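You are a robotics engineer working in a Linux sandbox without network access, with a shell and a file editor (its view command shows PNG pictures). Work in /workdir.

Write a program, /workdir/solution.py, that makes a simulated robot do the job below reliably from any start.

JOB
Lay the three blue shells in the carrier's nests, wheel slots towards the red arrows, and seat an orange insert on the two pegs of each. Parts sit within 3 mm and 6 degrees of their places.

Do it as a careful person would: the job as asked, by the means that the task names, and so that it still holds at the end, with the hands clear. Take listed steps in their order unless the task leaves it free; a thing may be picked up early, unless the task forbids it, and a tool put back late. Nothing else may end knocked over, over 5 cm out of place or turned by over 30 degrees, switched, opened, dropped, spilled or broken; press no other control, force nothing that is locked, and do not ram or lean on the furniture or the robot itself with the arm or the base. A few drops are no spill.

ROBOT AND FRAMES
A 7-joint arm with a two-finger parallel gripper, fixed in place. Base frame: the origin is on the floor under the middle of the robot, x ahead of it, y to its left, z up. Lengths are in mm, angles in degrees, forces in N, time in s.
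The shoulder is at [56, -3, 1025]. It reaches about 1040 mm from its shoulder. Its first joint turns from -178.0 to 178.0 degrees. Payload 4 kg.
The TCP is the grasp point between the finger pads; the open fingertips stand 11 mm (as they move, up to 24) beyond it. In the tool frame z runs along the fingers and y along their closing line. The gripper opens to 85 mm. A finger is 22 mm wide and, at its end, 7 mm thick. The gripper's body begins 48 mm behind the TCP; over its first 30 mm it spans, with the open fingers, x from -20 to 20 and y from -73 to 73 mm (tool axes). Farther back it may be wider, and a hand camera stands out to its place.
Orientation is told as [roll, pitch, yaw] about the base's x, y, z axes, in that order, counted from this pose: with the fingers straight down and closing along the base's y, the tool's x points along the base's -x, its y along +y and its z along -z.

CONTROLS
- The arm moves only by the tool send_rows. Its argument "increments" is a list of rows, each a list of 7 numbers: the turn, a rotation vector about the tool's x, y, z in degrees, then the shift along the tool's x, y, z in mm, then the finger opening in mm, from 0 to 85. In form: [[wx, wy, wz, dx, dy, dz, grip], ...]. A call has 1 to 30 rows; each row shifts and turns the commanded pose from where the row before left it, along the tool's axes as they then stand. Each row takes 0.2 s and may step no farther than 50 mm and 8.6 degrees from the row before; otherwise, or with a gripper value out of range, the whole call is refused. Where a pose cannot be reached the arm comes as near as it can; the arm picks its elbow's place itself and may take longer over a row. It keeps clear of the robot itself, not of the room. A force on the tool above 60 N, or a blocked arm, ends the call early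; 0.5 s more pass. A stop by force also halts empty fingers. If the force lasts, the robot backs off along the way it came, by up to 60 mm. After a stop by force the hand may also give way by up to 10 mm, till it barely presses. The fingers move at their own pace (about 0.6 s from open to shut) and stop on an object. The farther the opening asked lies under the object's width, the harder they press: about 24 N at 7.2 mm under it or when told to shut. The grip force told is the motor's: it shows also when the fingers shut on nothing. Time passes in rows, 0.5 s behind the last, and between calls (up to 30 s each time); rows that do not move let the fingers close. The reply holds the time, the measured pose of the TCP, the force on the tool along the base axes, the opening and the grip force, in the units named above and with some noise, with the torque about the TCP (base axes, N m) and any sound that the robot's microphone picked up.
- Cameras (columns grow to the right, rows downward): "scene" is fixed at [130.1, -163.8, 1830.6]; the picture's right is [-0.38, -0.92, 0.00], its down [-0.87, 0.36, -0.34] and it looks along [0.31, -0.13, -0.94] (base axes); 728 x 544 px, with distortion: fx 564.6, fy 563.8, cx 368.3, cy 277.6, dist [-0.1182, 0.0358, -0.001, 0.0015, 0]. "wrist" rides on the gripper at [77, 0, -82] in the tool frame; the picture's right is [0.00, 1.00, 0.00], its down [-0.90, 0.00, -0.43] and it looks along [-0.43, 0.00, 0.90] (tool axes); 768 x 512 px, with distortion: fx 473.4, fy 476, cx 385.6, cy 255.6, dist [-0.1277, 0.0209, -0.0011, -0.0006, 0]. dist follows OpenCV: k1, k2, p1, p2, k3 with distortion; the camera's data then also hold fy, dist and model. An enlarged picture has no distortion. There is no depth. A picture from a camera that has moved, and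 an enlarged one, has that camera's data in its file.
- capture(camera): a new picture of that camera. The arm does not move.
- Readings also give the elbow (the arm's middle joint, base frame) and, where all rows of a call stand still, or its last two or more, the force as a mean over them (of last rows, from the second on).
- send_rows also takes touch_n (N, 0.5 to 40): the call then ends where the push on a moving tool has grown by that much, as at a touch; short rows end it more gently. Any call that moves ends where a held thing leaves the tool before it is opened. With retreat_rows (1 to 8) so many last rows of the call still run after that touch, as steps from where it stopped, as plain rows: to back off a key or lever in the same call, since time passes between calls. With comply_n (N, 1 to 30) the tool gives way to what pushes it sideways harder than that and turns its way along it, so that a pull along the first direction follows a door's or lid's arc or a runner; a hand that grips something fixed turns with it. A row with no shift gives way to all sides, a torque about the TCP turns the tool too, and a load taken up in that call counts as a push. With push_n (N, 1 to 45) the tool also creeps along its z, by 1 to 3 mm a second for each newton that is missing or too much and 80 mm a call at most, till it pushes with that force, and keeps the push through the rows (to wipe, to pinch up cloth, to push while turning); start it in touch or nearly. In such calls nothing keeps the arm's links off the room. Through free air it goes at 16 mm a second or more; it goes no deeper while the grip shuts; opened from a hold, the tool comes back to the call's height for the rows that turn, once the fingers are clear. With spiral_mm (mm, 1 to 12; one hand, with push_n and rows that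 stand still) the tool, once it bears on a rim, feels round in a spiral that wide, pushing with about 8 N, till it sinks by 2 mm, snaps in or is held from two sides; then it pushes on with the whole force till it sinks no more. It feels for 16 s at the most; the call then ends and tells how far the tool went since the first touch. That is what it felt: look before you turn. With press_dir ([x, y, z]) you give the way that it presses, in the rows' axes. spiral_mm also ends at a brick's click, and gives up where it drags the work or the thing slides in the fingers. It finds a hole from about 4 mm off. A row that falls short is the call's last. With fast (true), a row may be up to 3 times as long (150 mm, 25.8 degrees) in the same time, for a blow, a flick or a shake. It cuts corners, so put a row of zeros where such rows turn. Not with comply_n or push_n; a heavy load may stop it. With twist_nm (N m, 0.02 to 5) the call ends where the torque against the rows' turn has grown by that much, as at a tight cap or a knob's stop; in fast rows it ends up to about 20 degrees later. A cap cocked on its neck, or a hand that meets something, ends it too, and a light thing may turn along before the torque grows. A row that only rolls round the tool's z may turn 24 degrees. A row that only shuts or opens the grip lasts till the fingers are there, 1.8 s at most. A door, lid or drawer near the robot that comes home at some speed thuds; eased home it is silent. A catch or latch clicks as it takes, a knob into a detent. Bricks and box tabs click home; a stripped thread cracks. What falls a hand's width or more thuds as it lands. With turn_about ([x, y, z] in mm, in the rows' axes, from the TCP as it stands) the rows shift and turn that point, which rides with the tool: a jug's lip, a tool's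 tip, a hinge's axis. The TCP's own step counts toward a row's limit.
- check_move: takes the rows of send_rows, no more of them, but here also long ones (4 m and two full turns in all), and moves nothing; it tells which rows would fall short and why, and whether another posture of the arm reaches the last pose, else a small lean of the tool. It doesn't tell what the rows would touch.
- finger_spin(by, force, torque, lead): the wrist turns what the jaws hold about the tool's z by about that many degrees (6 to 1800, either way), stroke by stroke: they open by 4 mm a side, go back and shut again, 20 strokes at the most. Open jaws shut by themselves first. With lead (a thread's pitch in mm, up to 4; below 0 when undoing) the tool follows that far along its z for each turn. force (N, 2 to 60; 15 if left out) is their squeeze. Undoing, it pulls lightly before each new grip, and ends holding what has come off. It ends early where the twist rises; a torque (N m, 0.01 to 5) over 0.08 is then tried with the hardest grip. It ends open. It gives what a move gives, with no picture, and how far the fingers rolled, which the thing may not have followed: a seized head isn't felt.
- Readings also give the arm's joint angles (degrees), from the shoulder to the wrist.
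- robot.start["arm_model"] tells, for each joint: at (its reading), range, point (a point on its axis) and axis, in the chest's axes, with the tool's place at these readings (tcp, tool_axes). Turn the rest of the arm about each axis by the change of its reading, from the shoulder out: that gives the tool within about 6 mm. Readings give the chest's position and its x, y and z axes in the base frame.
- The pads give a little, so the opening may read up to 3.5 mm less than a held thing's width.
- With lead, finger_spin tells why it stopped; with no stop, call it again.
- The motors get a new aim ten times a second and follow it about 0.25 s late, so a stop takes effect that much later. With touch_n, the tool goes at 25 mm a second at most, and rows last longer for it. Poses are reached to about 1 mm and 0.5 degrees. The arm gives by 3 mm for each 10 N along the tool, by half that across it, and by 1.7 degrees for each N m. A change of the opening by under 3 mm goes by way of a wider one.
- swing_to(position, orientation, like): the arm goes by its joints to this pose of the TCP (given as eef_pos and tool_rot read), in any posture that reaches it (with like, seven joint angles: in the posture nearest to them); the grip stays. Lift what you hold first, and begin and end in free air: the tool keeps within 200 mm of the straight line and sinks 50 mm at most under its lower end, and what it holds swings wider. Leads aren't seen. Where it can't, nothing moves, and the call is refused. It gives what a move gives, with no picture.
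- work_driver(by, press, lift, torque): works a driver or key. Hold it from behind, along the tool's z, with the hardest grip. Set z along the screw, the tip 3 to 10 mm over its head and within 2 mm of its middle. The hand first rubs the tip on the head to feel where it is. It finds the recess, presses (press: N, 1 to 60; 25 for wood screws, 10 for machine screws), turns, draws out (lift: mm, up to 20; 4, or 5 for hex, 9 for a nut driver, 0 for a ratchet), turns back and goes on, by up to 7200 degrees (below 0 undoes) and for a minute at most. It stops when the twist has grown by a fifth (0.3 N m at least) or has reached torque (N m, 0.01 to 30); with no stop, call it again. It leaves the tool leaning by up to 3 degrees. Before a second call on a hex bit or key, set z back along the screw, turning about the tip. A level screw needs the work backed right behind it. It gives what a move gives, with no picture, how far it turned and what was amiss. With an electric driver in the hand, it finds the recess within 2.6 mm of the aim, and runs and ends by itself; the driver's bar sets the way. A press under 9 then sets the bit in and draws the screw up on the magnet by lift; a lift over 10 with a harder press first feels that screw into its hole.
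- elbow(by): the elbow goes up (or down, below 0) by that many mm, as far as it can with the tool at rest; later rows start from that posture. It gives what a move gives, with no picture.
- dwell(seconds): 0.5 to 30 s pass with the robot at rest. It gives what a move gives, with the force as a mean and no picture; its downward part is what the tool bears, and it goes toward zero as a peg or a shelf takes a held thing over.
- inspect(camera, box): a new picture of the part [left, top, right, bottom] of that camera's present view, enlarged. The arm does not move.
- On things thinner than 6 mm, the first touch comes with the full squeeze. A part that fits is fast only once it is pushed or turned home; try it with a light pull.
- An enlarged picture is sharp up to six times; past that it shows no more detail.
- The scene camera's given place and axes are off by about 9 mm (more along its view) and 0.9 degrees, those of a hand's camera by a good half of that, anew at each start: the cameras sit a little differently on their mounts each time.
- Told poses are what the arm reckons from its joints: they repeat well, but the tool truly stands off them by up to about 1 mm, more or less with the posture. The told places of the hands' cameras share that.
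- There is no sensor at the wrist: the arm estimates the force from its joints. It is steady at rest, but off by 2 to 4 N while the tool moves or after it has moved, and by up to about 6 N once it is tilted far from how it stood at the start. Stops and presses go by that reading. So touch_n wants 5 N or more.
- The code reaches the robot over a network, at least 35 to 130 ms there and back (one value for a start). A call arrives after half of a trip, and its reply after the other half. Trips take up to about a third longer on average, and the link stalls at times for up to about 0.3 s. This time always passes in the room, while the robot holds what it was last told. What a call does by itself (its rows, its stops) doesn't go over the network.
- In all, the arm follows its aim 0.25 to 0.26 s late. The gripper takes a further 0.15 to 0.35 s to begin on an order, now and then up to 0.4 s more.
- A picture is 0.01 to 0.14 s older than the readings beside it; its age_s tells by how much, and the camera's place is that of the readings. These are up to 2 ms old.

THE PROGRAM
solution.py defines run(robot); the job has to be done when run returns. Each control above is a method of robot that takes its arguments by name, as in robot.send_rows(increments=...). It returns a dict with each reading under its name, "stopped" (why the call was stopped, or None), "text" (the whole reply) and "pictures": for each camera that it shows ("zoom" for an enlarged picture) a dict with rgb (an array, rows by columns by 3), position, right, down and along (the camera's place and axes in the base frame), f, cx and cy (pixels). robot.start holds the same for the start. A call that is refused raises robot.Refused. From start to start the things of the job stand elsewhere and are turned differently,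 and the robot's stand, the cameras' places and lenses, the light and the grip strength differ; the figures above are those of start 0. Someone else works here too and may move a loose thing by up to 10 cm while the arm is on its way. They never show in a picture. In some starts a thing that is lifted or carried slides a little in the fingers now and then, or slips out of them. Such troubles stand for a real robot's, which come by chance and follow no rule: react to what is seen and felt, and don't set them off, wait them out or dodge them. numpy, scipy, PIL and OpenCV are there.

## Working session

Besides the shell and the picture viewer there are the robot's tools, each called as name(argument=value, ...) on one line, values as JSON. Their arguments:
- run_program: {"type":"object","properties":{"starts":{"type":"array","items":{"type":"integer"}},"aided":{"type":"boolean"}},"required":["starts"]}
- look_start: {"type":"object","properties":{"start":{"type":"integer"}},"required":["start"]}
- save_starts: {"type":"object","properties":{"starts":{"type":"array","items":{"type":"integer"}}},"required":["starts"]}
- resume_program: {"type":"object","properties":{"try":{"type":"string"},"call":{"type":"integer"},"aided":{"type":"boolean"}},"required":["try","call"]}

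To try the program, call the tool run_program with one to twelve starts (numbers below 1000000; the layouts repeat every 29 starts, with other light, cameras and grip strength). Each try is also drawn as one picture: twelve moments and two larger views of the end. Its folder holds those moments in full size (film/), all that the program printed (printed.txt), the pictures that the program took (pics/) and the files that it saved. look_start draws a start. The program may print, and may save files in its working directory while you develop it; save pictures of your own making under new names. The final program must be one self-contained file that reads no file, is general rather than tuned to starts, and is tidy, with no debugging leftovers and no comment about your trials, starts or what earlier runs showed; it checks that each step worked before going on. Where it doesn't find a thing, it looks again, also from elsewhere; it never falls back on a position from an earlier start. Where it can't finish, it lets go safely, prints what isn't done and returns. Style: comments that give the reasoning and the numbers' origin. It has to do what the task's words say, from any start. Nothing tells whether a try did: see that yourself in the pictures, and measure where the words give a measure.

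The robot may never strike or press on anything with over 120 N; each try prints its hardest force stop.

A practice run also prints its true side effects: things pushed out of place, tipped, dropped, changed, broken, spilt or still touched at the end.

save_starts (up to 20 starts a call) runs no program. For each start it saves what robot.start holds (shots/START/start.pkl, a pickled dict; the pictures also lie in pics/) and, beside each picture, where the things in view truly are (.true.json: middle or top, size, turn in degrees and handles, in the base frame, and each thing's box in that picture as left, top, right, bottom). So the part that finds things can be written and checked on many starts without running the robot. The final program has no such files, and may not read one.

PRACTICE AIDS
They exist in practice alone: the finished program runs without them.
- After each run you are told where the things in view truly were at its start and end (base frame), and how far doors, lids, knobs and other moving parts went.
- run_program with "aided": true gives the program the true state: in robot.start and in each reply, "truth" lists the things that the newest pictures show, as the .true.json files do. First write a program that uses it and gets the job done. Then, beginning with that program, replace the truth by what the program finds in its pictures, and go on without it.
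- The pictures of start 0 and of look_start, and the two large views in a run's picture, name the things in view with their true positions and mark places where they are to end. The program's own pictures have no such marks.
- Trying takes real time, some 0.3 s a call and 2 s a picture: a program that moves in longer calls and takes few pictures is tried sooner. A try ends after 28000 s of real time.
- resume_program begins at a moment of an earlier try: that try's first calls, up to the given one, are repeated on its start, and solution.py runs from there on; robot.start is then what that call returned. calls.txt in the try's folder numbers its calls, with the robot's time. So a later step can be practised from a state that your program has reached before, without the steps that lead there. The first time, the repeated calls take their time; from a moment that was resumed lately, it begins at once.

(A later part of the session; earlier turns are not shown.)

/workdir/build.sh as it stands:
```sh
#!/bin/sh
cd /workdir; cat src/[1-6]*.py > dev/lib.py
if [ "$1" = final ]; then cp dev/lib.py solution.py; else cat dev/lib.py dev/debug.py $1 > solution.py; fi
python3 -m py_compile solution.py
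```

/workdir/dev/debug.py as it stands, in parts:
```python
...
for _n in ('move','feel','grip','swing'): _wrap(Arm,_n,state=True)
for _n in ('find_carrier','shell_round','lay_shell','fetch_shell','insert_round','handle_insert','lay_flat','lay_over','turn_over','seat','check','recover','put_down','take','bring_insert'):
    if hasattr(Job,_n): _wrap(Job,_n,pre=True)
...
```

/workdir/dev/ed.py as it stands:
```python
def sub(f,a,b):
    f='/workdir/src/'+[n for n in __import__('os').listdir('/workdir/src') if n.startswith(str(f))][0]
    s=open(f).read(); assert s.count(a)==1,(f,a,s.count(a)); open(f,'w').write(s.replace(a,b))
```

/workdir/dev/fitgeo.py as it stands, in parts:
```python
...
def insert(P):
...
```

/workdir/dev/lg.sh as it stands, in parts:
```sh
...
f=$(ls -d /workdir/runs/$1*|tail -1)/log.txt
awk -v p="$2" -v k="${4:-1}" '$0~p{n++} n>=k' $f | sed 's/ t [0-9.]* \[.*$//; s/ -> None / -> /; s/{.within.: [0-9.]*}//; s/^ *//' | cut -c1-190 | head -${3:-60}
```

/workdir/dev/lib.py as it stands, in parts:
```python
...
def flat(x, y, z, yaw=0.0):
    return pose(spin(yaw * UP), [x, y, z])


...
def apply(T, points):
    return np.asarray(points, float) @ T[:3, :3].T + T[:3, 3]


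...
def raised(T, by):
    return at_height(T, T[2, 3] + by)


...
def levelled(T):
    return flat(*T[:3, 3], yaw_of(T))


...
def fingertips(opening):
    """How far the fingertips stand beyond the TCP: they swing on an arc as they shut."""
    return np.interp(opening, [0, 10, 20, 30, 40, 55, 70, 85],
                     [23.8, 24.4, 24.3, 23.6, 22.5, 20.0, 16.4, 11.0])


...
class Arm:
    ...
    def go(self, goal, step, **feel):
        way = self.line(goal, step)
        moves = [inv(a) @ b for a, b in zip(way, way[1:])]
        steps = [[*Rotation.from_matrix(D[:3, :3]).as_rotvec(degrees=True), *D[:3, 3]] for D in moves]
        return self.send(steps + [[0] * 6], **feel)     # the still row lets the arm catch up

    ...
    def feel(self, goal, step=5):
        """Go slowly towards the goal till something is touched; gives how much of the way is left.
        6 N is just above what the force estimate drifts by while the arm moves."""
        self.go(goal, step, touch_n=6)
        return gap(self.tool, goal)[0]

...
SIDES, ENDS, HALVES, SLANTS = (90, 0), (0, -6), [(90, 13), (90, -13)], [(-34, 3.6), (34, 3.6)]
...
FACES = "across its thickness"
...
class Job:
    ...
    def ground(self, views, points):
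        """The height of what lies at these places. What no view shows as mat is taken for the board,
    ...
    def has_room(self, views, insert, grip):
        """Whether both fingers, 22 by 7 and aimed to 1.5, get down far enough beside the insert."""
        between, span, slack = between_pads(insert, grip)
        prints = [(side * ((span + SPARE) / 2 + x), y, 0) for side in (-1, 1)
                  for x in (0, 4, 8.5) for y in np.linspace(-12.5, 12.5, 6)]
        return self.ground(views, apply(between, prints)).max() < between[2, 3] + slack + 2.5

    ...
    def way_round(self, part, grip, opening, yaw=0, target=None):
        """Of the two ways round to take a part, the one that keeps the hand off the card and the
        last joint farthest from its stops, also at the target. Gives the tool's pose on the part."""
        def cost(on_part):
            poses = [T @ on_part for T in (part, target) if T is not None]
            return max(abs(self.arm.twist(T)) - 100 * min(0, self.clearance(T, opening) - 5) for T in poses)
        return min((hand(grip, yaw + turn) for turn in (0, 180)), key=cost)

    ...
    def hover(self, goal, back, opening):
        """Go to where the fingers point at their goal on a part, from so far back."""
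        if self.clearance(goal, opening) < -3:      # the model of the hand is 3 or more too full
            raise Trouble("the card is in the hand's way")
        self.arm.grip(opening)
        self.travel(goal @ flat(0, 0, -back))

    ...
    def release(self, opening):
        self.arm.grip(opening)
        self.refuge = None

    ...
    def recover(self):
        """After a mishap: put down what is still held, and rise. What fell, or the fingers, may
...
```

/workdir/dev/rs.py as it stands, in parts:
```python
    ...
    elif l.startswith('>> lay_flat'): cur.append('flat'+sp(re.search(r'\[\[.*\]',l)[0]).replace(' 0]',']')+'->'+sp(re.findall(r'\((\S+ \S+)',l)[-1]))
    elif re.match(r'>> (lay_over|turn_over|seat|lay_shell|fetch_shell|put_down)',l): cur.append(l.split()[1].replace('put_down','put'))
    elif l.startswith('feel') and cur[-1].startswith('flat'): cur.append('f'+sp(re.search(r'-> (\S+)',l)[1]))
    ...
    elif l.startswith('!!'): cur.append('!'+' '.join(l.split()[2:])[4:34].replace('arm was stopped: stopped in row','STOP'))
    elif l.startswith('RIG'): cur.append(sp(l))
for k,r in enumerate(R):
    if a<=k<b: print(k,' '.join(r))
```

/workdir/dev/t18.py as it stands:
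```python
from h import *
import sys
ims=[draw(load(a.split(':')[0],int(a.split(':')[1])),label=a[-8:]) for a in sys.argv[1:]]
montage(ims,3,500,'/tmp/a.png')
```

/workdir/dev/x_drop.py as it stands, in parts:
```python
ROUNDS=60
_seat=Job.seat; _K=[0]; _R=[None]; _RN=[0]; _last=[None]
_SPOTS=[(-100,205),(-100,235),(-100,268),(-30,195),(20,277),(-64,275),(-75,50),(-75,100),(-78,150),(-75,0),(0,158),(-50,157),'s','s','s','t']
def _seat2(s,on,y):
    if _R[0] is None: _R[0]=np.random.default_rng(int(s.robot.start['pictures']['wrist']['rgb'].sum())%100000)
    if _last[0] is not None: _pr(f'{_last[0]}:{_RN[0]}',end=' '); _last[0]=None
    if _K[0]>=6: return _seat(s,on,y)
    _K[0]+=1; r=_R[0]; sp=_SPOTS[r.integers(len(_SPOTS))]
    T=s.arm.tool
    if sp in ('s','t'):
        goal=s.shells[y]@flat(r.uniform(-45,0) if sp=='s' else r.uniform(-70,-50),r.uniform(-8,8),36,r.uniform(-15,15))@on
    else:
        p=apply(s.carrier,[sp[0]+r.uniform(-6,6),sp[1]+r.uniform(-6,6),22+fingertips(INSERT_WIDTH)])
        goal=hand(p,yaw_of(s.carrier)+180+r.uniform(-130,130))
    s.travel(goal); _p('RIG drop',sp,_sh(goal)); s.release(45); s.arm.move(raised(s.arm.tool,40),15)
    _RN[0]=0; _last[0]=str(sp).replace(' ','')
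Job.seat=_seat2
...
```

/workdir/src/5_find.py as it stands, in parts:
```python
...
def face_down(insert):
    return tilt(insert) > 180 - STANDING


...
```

```bash
cd /workdir/dev; cat > e4.py <<'E'
from ed import sub
sub(6,'''    def has_room(self, views, insert, grip):
        """Whether both fingers, 22 by 7 and aimed to 1.5, get down far enough beside the insert."""
''','''    def room(self, views, insert, grip):
        """How much deeper than needed both fingers, 22 by 7 and aimed to 1.5, get beside an insert."""
''')
sub(6,'''        return self.ground(views, apply(between, prints)).max() < between[2, 3] + slack + 2.5
''','''        return between[2, 3] + slack + 2.5 - self.ground(views, apply(between, prints)).max()
''')
sub(6,'''        grips = [grip for grip in grips if grip == FACES or self.has_room(views, insert, grip)] or grips
        choice = grips[misses % len(grips)]
        if face_down(found):
''','''        grips = [grip for grip in grips if grip == FACES or self.room(views, insert, grip) > 0]
        choice = [*grips[:5], None][misses % (len(grips[:5]) + 1)]
        if choice is None:
            self.drag(insert, views)
        elif face_down(found):
''')
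sub(6,'''    def lay_over(self''','''    def drag(self, insert, views):
        """Press the shut fingertips on an insert that cannot be taken, and draw it to more room."""
        arm, start = self.arm, levelled(insert)
        moves = [start @ flat(*shift, 0, turn) @ inv(start)
                 for shift in circle(0, 0, 12, 8) for turn in (0, -15, 15)]
        move = max(moves, key=lambda T: max(self.room(views, T @ insert, grip)
                                            for grip in (SIDES, ENDS, *SLANTS)))
        pressing = start @ self.way_round(start, (0, 0, fingertips(0)), 0)
        self.hover(pressing, 30, 0)
        arm.feel(pressing, 2.5)
        arm.go(move @ arm.tool, 1.5, push_n=7)
        self.recover()

    def lay_over(self''')
E
python3 e4.py; sed -i "s/'lay_flat','lay_over'/'lay_flat','drag','lay_over'/" debug.py
sed -i "s/(lay_over|turn_over|seat/(drag|lay_over|turn_over|seat/; s/^    elif l.startswith('RIG')/    elif l.startswith('push') and 'drag' in cur[-1]: cur.append(sp(re.search(r'\\\\(.*\\\\]',l)[0]))\n&/; s/    if a<=k<b: print(k,' '.join(r))/    if a<=k<b: print(k,' '.join(r).replace('fingers did not get down to th','DOWN').replace('fingers did not close on the p','CLOSE').replace(' t0,0','').replace(' t-0,0','').replace(' t0,-0','').replace(' t-0,-0',''))/; s/r'\\\\\[\\\\\[.\*\\\\\]'/r'\\\\[.*\\\\]'/" rs.py; grep -n "lay_flat\|push" rs.py
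python3 - <<'E'
s=open('x_drop.py').read()
s=s.replace("r.uniform(-8,8),36,r.uniform(-15,15)","r.uniform(-3,3),36,r.uniform(-8,8)").replace("if _K[0]>=6: return _seat(s,on,y)","if _K[0]>=6 or _R[1]: _R[1]=False; return _seat(s,on,y)").replace("_R=[None]","_R=[None,False]").replace("s.release(45); s.arm.move(raised(s.arm.tool,40),15)","s.release(36); s.arm.move(raised(s.arm.tool,40),15); s.refuge=s.arm.tool,38")
s=s.replace("    _RN[0]=0; _last","    _RN[0]=0; _last")
open('x_drop.py','w').write(s)
E
cd ..; ./build.sh dev/x_drop.py
```

```text
15:    elif l.startswith('>> lay_flat'): cur.append('flat'+sp(re.search(r'\[.*\]',l)[0]).replace(' 0]',']')+'->'+sp(re.findall(r'\((\S+ \S+)',l)[-1]))
20:    elif l.startswith('push') and 'drag' in cur[-1]: cur.append(sp(re.search(r'\(.*\]',l)[0]))
```

run_program(starts=[1140,1137,1133])

```text
start 1140: the program ran to its end; ended at 1934 s after 1343 calls; force stops 0; side effects: none; picture: runs/033_start1140/film.png
truly, at the start (base frame, mm): blue mouse shell middle [441.0, -340.0, 774.0], turned -7.0 degrees; orange button insert middle [388.0, 110.0, 780.0], turned -88.0 degrees; blue mouse shell middle [486.0, -460.0, 774.0], turned 12.0 degrees; orange button insert middle [446.0, 96.0, 778.0], turned -92.0 degrees; blue mouse shell middle [415.0, -619.0, 774.0], turned 64.0 degrees; orange button insert middle [512.0, 117.0, 780.0], turned -90.0 degrees; leaflet middle [627.0, -100.0, 902.0], turned -90.0 degrees; shell carrier middle [455.0, -125.0, 769.0], turned -90.0 degrees
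truly, at the end (base frame, mm): blue mouse shell middle [455.0, -24.0, 786.0], turned 0.0 degrees; orange button insert middle [457.0, -28.0, 778.0], turned 0.0 degrees; blue mouse shell middle [455.0, -125.0, 786.0], turned 0.0 degrees; orange button insert middle [422.0, -471.0, 762.0], turned 19.0 degrees; blue mouse shell middle [455.0, -225.0, 786.0], turned 0.0 degrees; orange button insert middle [445.0, -133.0, 779.0], turned -7.0 degrees; shell carrier middle [455.0, -125.0, 769.0], turned -90.0 degrees; leaflet middle [627.0, -100.0, 902.0], turned -90.0 degrees; new scroll wheel middle [456.0, 320.0, 781.0], turned -90.0 degrees; mouse shell middle [848.0, -108.0, 808.0], turned 105.0 degrees; mouse shell middle [845.0, 69.0, 777.0], turned 25.0 degrees
t:2 s:3 (-78,150):3 (-100,235):4 STUCK s:32
Not done: 0 of the shells are not known to lie in a nest, and 3 of the inserts are not known to be seated.

start 1137: the program ran to its end; ended at 1608 s after 1128 calls; force stops 0; side effects: none; picture: runs/033_start1137/film.png
truly, at the start (base frame, mm): blue mouse shell middle [377.0, -293.0, 774.0], turned 68.0 degrees; orange button insert middle [388.0, 210.0, 780.0], turned -88.0 degrees; blue mouse shell middle [509.0, -330.0, 774.0], turned -98.0 degrees; orange button insert middle [450.0, 210.0, 780.0], turned -93.0 degrees; blue mouse shell middle [408.0, -531.0, 774.0], turned 137.0 degrees; orange button insert middle [512.0, 210.0, 780.0], turned -89.0 degrees; leaflet middle [627.0, 0.0, 902.0], turned -90.0 degrees; shell carrier middle [455.0, -25.0, 769.0], turned -90.0 degrees; mouse shell middle [818.0, 39.0, 793.0], turned 107.0 degrees; mouse shell middle [848.0, -8.0, 808.0], turned 105.0 degrees; mouse shell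 middle [811.0, 44.0, 774.0], turned 91.0 degrees; mouse shell middle [883.0, -32.0, 783.0], turned 80.0 degrees; scorched mouse shell middle [630.0, 300.0, 774.0], turned 62.0 degrees; mouse shell middle [880.0, 113.0, 797.0], turned 24.0 degrees
truly, at the end (base frame, mm): blue mouse shell middle [455.0, 75.0, 786.0], turned 0.0 degrees; orange button insert middle [444.0, 74.0, 778.0], turned 12.0 degrees; blue mouse shell middle [455.0, -25.0, 786.0], turned 0.0 degrees; orange button insert middle [444.0, -26.0, 778.0], turned 12.0 degrees; blue mouse shell middle [455.0, -125.0, 786.0], turned 0.0 degrees; orange button insert middle [382.0, -29.0, 777.0], turned 117.0 degrees; shell carrier middle [455.0, -25.0, 769.0], turned -90.0 degrees; leaflet middle [627.0, 0.0, 902.0], turned -90.0 degrees; scorched mouse shell middle [630.0, 300.0, 774.0], turned 62.0 degrees; mouse shell middle [811.0, 44.0, 774.0], turned 91.0 degrees; mouse shell middle [818.0, 39.0, 793.0], turned 107.0 degrees
(-75,50):3 (-75,0):2 s:2 (-75,0):4 STUCK s:36
Not done: 0 of the shells are not known to lie in a nest, and 3 of the inserts are not known to be seated.

start 1133: the program ran to its end; ended at 1672 s after 1206 calls; force stops 0; side effects: none; picture: runs/033_start1133/film.png
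truly, at the start (base frame, mm): blue mouse shell middle [184.0, -465.0, 774.0], turned -54.0 degrees; orange button insert middle [494.0, -126.0, 780.0], turned -133.0 degrees; blue mouse shell middle [111.0, -546.0, 774.0], turned -43.0 degrees; orange button insert middle [537.0, -170.0, 780.0], turned -138.0 degrees; blue mouse shell middle [5.0, -669.0, 774.0], turned 128.0 degrees; orange button insert middle [581.0, -214.0, 780.0], turned -134.0 degrees; leaflet middle [514.0, -443.0, 902.0], turned -135.0 degrees; shell carrier middle [375.0, -339.0, 769.0], turned -135.0 degrees
truly, at the end (base frame, mm): blue mouse shell middle [445.0, -268.0, 787.0], turned -45.0 degrees; orange button insert middle [430.0, -254.0, 781.0], turned -42.0 degrees; blue mouse shell middle [375.0, -340.0, 787.0], turned -45.0 degrees; orange button insert middle [375.0, -340.0, 776.0], turned -46.0 degrees; blue mouse shell middle [305.0, -410.0, 786.0], turned -46.0 degrees; orange button insert middle [305.0, -410.0, 776.0], turned -46.0 degrees; shell carrier middle [376.0, -342.0, 769.0], turned -136.0 degrees; leaflet middle [514.0, -443.0, 902.0], turned -135.0 degrees; scorched mouse shell middle [728.0, -233.0, 774.0], turned 17.0 degrees; new scroll wheel middle [690.0, -26.0, 781.0], turned -135.0 degrees
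(-100,268):1 (-50,157):2 (-75,0):3 (-50,157):2 (0,158):2 s:3 Not done: 1 of the shells are not known to lie in a nest, and 1 of the inserts are not known to be seated.
```

```bash
cd /workdir/dev; sed -i "s/re.search(r'\\\\\[.\*\\\\\]',l)\[0\]).replace(' 0\]',']')/re.search(r'\\\\[.*\\\\]',l)[0])/" rs.py; python3 rs.py 033_start1140 4 36 | cut -c1-150; echo; python3 rs.py 033_start1137 3 30 | cut -c1-150; echo;  python3 rs.py 033_start1133 3 34 | cut -c1-150
```

```text
4 L117 v37(-66 234 6 y-88) g27 RIG drop t (-59 99 58 y176) g0
5 L152 v47(-74 124 -2 y60 t-0,-33) flat[30 16]->-56 328 f0 g44 put
6 L179 v52(-55 330 -12 y58) g27 RIG drop s (-20 98 61 y177) g0
7 L215 v62(-10 101 5 y-4 t11,2) drag g0
8 L242 S lay_shell g79
9 L266 v78(-7 221 4 y-91 t17,-0) flat[90 -13]->-6 329 f0 g27 put
10 L291 v83(-6 329 -11 y-92) g27 RIG drop (-78, 150) (-77 149 45 y132) g0
11 L327 v93(-79 152 -3 y-48 t0,-22) flat[90 13]->-56 328 f1 g3 put
12 L355 v98(-53 330 -0 y129 t-59,67) lay_over g4 put !arm was stopped: stopped in ro
13 L395 v108(57 242 6 y-90) g27 RIG drop (-100, 235) (-100 234 45 y-133) g0
14 L429 v118(-106 237 -6 y-122 t-0,-16) flat[45 0]->-61 329 f5 g40 put !arm was stopped: stopped in ro
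15 L468 v129(-111 223 -7 y-135 t-0,-13) flat[60 8]->-60 331 f4 !DOWN
16 L491 v134(-111 223 -6 y-135 t0,-13) flat[75 8]->-61 331 f5 g27 put
17 L519 v139(-66 333 -12 y-148) g27 RIG drop s (-20 -2 61 y-7) g0
18 L555 v149(-16 -2 5 y-7 t-0,1) drag g0
19 L583 v159(-12 395 -6 y-0) turn_over flat[0 -6]->-16 -339 f0 g56 put !arm was stopped: stopped in ro
20 L626 v171(-22 348 -6 y-28) turn_over flat[90 0]->-16 -343 f0 g27 put v175(-16 -342 -6 y90) g27
21 L674 v178(-7 99 5 y-8 t10,1) drag g0
22 L702 S lay_shell g79
23 L726 v194(-14 -5 5 y-7) drag g0
24 L754 v204(-7 100 5 y-4 t11,1) drag g0
25 L781 S lay_shell g79
26 L805 v219:- v221(-13 -6 5 y-9) drag g0
27 L834 v230:- v232(-6 98 5 y-6 t10,1) drag g0
28 L862 S fetch_shell g2 put
29 L886 S lay_shell g79
30 L913 v254(0 98 7 y-13 t5,-1) drag g0
31 L941 v264(6 95 4 y-18 t-6,-0) drag g0
32 L970 v273:- v275(2 92 3 y-8 t-6,-0) drag g0
33 L1001 v284:- v286(1 91 4 y-5 t-7,-0) drag g0
34 L1031 v295:- v297(-12 -6 5 y-10) drag g0
35 L1060 v306:- v308(1 95 4 y-3 t-6,-0) drag g0

3 L79 S lay_shell g79
4 L106 v37(-67 234 6 y-88) g28 RIG drop (-75, 50) (-80 53 45 y138) g0
5 L140 v47(-79 49 -3 y-52 t0,-24) flat[-45 0]->-67 330 f8 g0 !CLOSE
6 L176 v58(-85 74 -5 y-51 t0,-19) flat[-45 -8]->-69 330 f0 g40 put
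7 L205 v63(-5 234 6 y-93) g28 RIG drop (-75, 0) (-70 -1 45 y-178) g0
8 L239 S lay_shell g79
9 L267 v80(-81 9 -4 y38 t-0,-24) flat[45 16]->1 329 f0 g26 put
10 L296 v85(-68 330 -11 y-51) g28 RIG drop s (-13 98 61 y-175) g0
11 L331 S lay_shell g79
12 L355 v101(-12 98 4 y8 t2,3) drag g0
13 L385 v111(56 235 7 y-89) g28 RIG drop (-75, 0) (-74 -4 45 y138) g0
14 L419 v121:- !insert is not where it was
15 L432 v124:- !insert is not where it was
16 L445 v127(-11 99 4 y9 t2,3) drag g0
17 L474 v137(13 326 -12 y-3) g28 RIG drop s (-13 4 62 y178) g0
18 L509 v147(-14 2 6 y9 t14,3) drag g0
19 L537 v157(-10 -1 4 y11 t2,3) drag g0
20 L566 v167:- !insert is not where it was
21 L579 v170(-10 -0 4 y11 t2,3) drag g0
22 L609 v180(-10 98 4 y10 t2,3) drag g0
23 L639 v189:- v191:- !insert is not where it was
24 L653 v193:- v195(-10 -0 4 y11 t2,3) drag g0
25 L682 v204:- v206(-10 98 4 y10 t2,3) drag g0
26 L713 v215:- v217:- !insert is not where it was
27 L727 v219:- v221(-10 -0 4 y11 t2,3) drag g0
28 L757 v230:- v232(-10 99 4 y10 t2,3) drag g0
29 L788 v241:- v243:- !insert is not where it was

3 L91 v32(-65 234 6 y-88) g28 RIG drop (-100, 268) (-99 270 45 y-162) g0
4 L126 v41:- v43(-3 234 6 y-93) g28 RIG drop (-50, 157) (-48 160 45 y-94) g0
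5 L161 v53(-49 161 -2 y82 t-18,4) flat[90 -13]->-48 330 f1 g27 put
6 L189 v58(-49 328 -12 y81) g28 RIG drop (-75, 0) (-76 1 45 y-161) g0
7 L225 v68(-78 16 -3 y46 t-0,-27) flat[30 16]->-67 330 f0 g44 put
8 L254 v73(-102 269 -5 y3 t-0,-14) flat[45 0]->-99 391 f0 g41 put
9 L282 v78(-65 331 -12 y46) g28 RIG drop (-50, 157) (-53 155 45 y149) g0
10 L318 v88(-54 156 -3 y-37 t-30,0) flat[60 0]->-50 329 f0 g27 put
11 L345 v93(-44 307 -12 y-78) g28 RIG drop (0, 158) (-2 152 45 y160) g0
12 L379 S lay_shell g79
13 L406 S lay_shell g79
14 L429 S lay_shell g79
15 L455 S lay_shell g79
16 L481 S
17 L489 v134(6 162 -5 y-1 t-27,0) flat[0 8]->10 329 f0 g55 put
18 L516 v139(-99 392 -12 y0) g28 RIG drop s (-24 101 63 y-174 t0,2) g0
19 L551 S lay_shell g79
20 L578 v156(-22 100 7 y5 t1,8) drag g0
21 L605 S lay_shell g79
22 L631 S lay_shell g79
23 L657 S
24 L665 v184(-22 99 7 y5 t1,8) drag g0
25 L692 S lay_shell g79
26 L719 v201(11 328 -12 y-1) g28 seat
27 L765 S lay_shell g79
28 L792 v224(-1 0 5 y1 t12,1) drag g0
29 L819 S fetch_shell !arm did not reach its goal
30 L833 S fetch_shell g2 put
31 L858 S lay_shell g79
32 L885 v250(58 234 6 y-89) g28 seat
33 L917 v260(-22 101 7 y5 t2,7) drag g0
```

```bash
cd /workdir/dev; f() { sed -n $2p ../runs/$1/log.txt | sed 's/ t [0-9.]* \[.*$//; s/ -> None / -> /; s/{.within.: [0-9.]*}//; s/^ *//' | cut -c1-150 | grep -E "$3"; }; f 033_start1133 360,489 'SHELL|feel|RIG|fit_shell|!!'; echo; f 033_start1137 220,240 'SHELL|RIG';  f 033_start1137 312,385 'SHELL|RIG|push|feel'; python3 t18.py 033_start1137:101 033_start1137:124 033_start1140:62 033_start1140:149 033_start1140:275 033_start1133:156
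```

```text
RIG drop (0, 158) (-2.6 152.9 45.8 y160.1 t0.0,0.0)
locate [v95] [SHELL] (0.0 100.0 0.0 y-0.0 t0.0,0.0) -> [(5.7 99.1 0.5 y-0.2 t0.1,0.0) 0.73]
locate [v96] [SHELL] (0.0 -0.0 0.0 y-0.0 t0.0,0.0) -> [(3.4 -0.5 0.5 y-1.1 t0.2,0.4) 0.79]
locate [v97] [SHELL] (0.0 -100.0 0.0 y-0.0 t0.0,0.0) -> [(0.5 -100.4 0.6 y-1.2 t0.2,0.3) 0.80]
fit_shell v101 (2.9 -2.2 -12.0 y174.7 t0.0,0.0) -> (2.6 -0.2 1.5 y-1.0 t0.2,0.7)
locate [v102] [SHELL] (0.0 -0.0 0.0 y-0.0 t0.0,0.0) -> [(3.5 -0.6 0.6 y-1.1 t0.1,0.4) 0.73]
locate [v103] [SHELL] (2.6 -0.2 1.5 y-1.0 t0.2,0.7) -> [(3.2 -0.5 0.2 y-1.1 t0.1,0.3) 0.95]
feel (9.4 -0.7 31.2 y178.9 t0.1,0.3) 2.50  -> 0.18 (9.4 -0.6 31.1 y179.1 t0.0,0.5) op 85.1 F [0.0, -2.5, 0.1]
locate [v104] [SHELL] (-0.4 -0.4 45.6 y0.0 t-0.3,0.2) -> [(-0.3 -0.3 45.3 y-0.3 t-0.3,0.0) 0.90]
feel (6.0 -0.0 27.3 y-179.7 t0.0,0.2) 2  -> 4.91 (7.0 0.1 32.1 y-179.9 t0.4,0.1) op 79.4 F [0.6, -1.4, 0.9]
locate [v105] [SHELL] (0.0 -0.0 0.0 y-0.0 t0.0,0.0) -> [(0.2 0.6 1.2 y-0.2 t0.7,1.2) 0.88]
fit_shell v109 (5.9 104.7 -12.0 y174.7 t0.0,0.0) -> (5.5 98.7 2.7 y-0.2 t-0.4,0.1)
locate [v110] [SHELL] (5.5 98.7 2.7 y-0.2 t-0.4,0.1) -> [(6.1 99.1 0.4 y-0.2 t0.2,0.2) 0.96]
feel (12.2 99.0 31.4 y179.8 t0.2,0.2) 2.50  -> 0.64 (12.7 98.5 31.4 y179.8 t0.2,0.2) op 85.1 F [-1.0, -2.9, 1.9]
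locate [v111] [SHELL] (-0.2 99.7 45.2 y-0.2 t-0.2,-0.1) -> [(-0.8 99.2 45.1 y-0.4 t-1.2,-0.1) 0.90]
feel (6.6 99.9 27.0 y-179.8 t1.0,-0.0) 2  -> 5.45 (7.6 99.8 32.4 y-179.8 t1.0,0.2) op 79.4 F [-1.3, -3.2, 0.5]
locate [v112] [SHELL] (0.0 100.0 0.0 y-0.0 t0.0,0.0) -> [(-1.0 100.3 1.9 y0.1 t0.3,2.5) 0.88]
fit_shell v115 (-2.6 104.6 -12.0 y174.7 t0.0,0.0) -> (-1.2 99.5 4.6 y0.1 t-0.6,2.2)
locate [v116] [SHELL] (0.0 100.0 0.0 y-0.0 t0.0,0.0) -> [(-1.0 100.6 1.7 y0.0 t0.2,2.5) 0.90]
locate [v117] [SHELL] (-1.2 99.5 4.6 y0.1 t-0.6,2.2) -> [(-0.7 100.2 2.0 y-0.0 t0.1,2.4) 0.96]
feel (6.5 100.2 32.7 y180.0 t0.1,2.4) 2.50  -> 1.11 (5.9 100.2 33.6 y179.9 t-0.1,2.7) op 85.1 F [-1.0, -1.0, -0.7]
locate [v118] [SHELL] (0.0 99.7 44.8 y-0.1 t-0.1,0.1) -> [(0.5 100.1 43.7 y0.1 t0.7,-0.1) 0.90]
feel (5.6 100.0 28.1 y179.8 t-0.8,0.2) 2  -> 5.41 (6.3 99.8 33.5 y179.8 t-0.9,0.1) op 79.4 F [-0.1, -2.8, 0.7]
locate [v119] [SHELL] (0.0 100.0 0.0 y-0.0 t0.0,0.0) -> [(-1.3 100.0 2.5 y0.0 t0.2,2.7) 0.89]
fit_shell v122 (-0.1 104.0 -12.0 y174.7 t0.0,0.0) -> (-1.7 99.1 4.1 y0.1 t-0.7,2.3)
locate [v123] [SHELL] (0.0 100.0 0.0 y-0.0 t0.0,0.0) -> [(-1.6 99.8 2.0 y0.1 t0.1,2.8) 0.91]
locate [v124] [SHELL] (-1.7 99.1 4.1 y0.1 t-0.7,2.3) -> [(-1.4 99.8 1.8 y0.1 t0.1,2.6) 0.96]
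feel (6.0 99.8 32.5 y-179.9 t0.1,2.6) 2.50  -> 0.84 (5.9 100.5 32.9 y-179.9 t0.2,2.8) op 85.1 F [-1.2, -2.1, -0.3]
locate [v125] [SHELL] (-0.7 99.9 45.2 y0.1 t0.2,-0.3) -> [(-0.0 100.2 44.6 y0.7 t0.8,-0.5) 0.88]
feel (5.5 100.0 27.6 y179.4 t-0.6,0.2) 2  -> 5.54 (6.6 99.6 33.0 y179.2 t-0.4,0.4) op 79.4 F [-0.8, -0.7, 1.1]
locate [v126] [SHELL] (0.0 100.0 0.0 y-0.0 t0.0,0.0) -> [(-0.2 100.6 1.9 y-0.1 t0.5,2.2) 0.91]
fit_shell v129 (0.5 103.8 -12.0 y174.7 t0.0,0.0) -> (-0.7 99.1 4.3 y-0.1 t-0.2,1.9)
locate [v130] [SHELL] (0.0 100.0 0.0 y-0.0 t0.0,0.0) -> [(-0.3 100.4 1.9 y-0.0 t0.6,2.3) 0.88]

RIG drop (-75, 0) (-70.5 -1.7 45.8 y-178.4 t0.0,0.0)
locate [v65] [SHELL] (0.0 100.0 0.0 y0.0 t0.0,0.0) -> [(-0.3 99.3 0.9 y-0.2 t-0.2,0.3) 0.83]
locate [v67] [SHELL] (0.0 0.0 0.0 y0.0 t0.0,0.0) -> [(1.8 0.0 1.2 y0.4 t0.3,0.2) 0.84]
locate [v68] [SHELL] (0.0 -100.0 0.0 y0.0 t0.0,0.0) -> [(0.6 -100.4 1.1 y-0.2 t-0.1,0.4) 0.83]
RIG drop s (-13.2 98.2 61.4 y-175.8 t-0.3,0.2)
locate [v87] [SHELL] (0.0 100.0 0.0 y0.0 t0.0,0.0) -> [(-0.6 99.8 0.9 y-0.2 t-0.2,0.4) 0.85]
locate [v89] [SHELL] (0.0 -100.0 0.0 y0.0 t0.0,0.0) -> [(0.8 -100.0 0.8 y-0.1 t-0.0,0.4) 0.83]
locate [v91] [SHELL] (0.0 0.0 0.0 y0.0 t0.0,0.0) -> [(0.1 0.2 0.3 y-0.8 t-1.4,-1.0) 0.28]
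locate [v95] [SHELL] (9.9 -16.6 7.5 y26.8 t-8.2,-0.9) -> [(9.3 -16.5 5.8 y26.8 t-8.0,-0.7) 0.85]
feel (14.3 -9.5 36.1 y-153.2 t-8.0,-0.7) 2.50  -> 1.01 (14.2 -10.4 36.4 y-153.1 t-8.1,-0.8) op 85.2 F [1.6, -0.6, 1.8]
locate [v96] [SHELL] (-0.4 -0.5 45.2 y0.1 t-0.0,0.4) -> [(-0.5 -0.8 44.5 y-0.3 t-0.7,0.9) 0.89]
feel (5.9 0.0 27.8 y-179.6 t0.7,-0.5) 2  -> 4.73 (6.4 0.5 32.4 y-179.4 t0.8,-0.5) op 79.6 F [0.1, -0.1, 1.8]
locate [v97] [SHELL] (0.0 0.0 0.0 y0.0 t0.0,0.0) -> [(0.6 0.3 1.1 y0.1 t0.1,0.3) 0.93]
feel (-12.7 98.8 28.6 y-171.3 t0.0,0.0) 2.50  -> 4.45 (-12.5 98.7 33.0 y-171.2 t-0.0,0.3) op 0.0 F [2.7, -0.6, 2.6]
push {'push_n': 7} (-1.3 100.2 32.3 y-156.3 t0.1,0.3) [-0.1, 0.7, 4.9] None []
locate [v103] [SHELL] (0.0 100.0 0.0 y0.0 t0.0,0.0) -> [(0.5 99.9 1.0 y-0.2 t-0.1,0.2) 0.80]
locate [v105] [SHELL] (0.0 -100.0 0.0 y0.0 t0.0,0.0) -> [(0.6 -100.2 0.8 y-0.1 t-0.1,0.3) 0.80]
locate [v107] [SHELL] (0.0 0.0 0.0 y0.0 t0.0,0.0) -> [(0.2 0.3 0.8 y0.1 t-0.0,0.2) 0.81]
```

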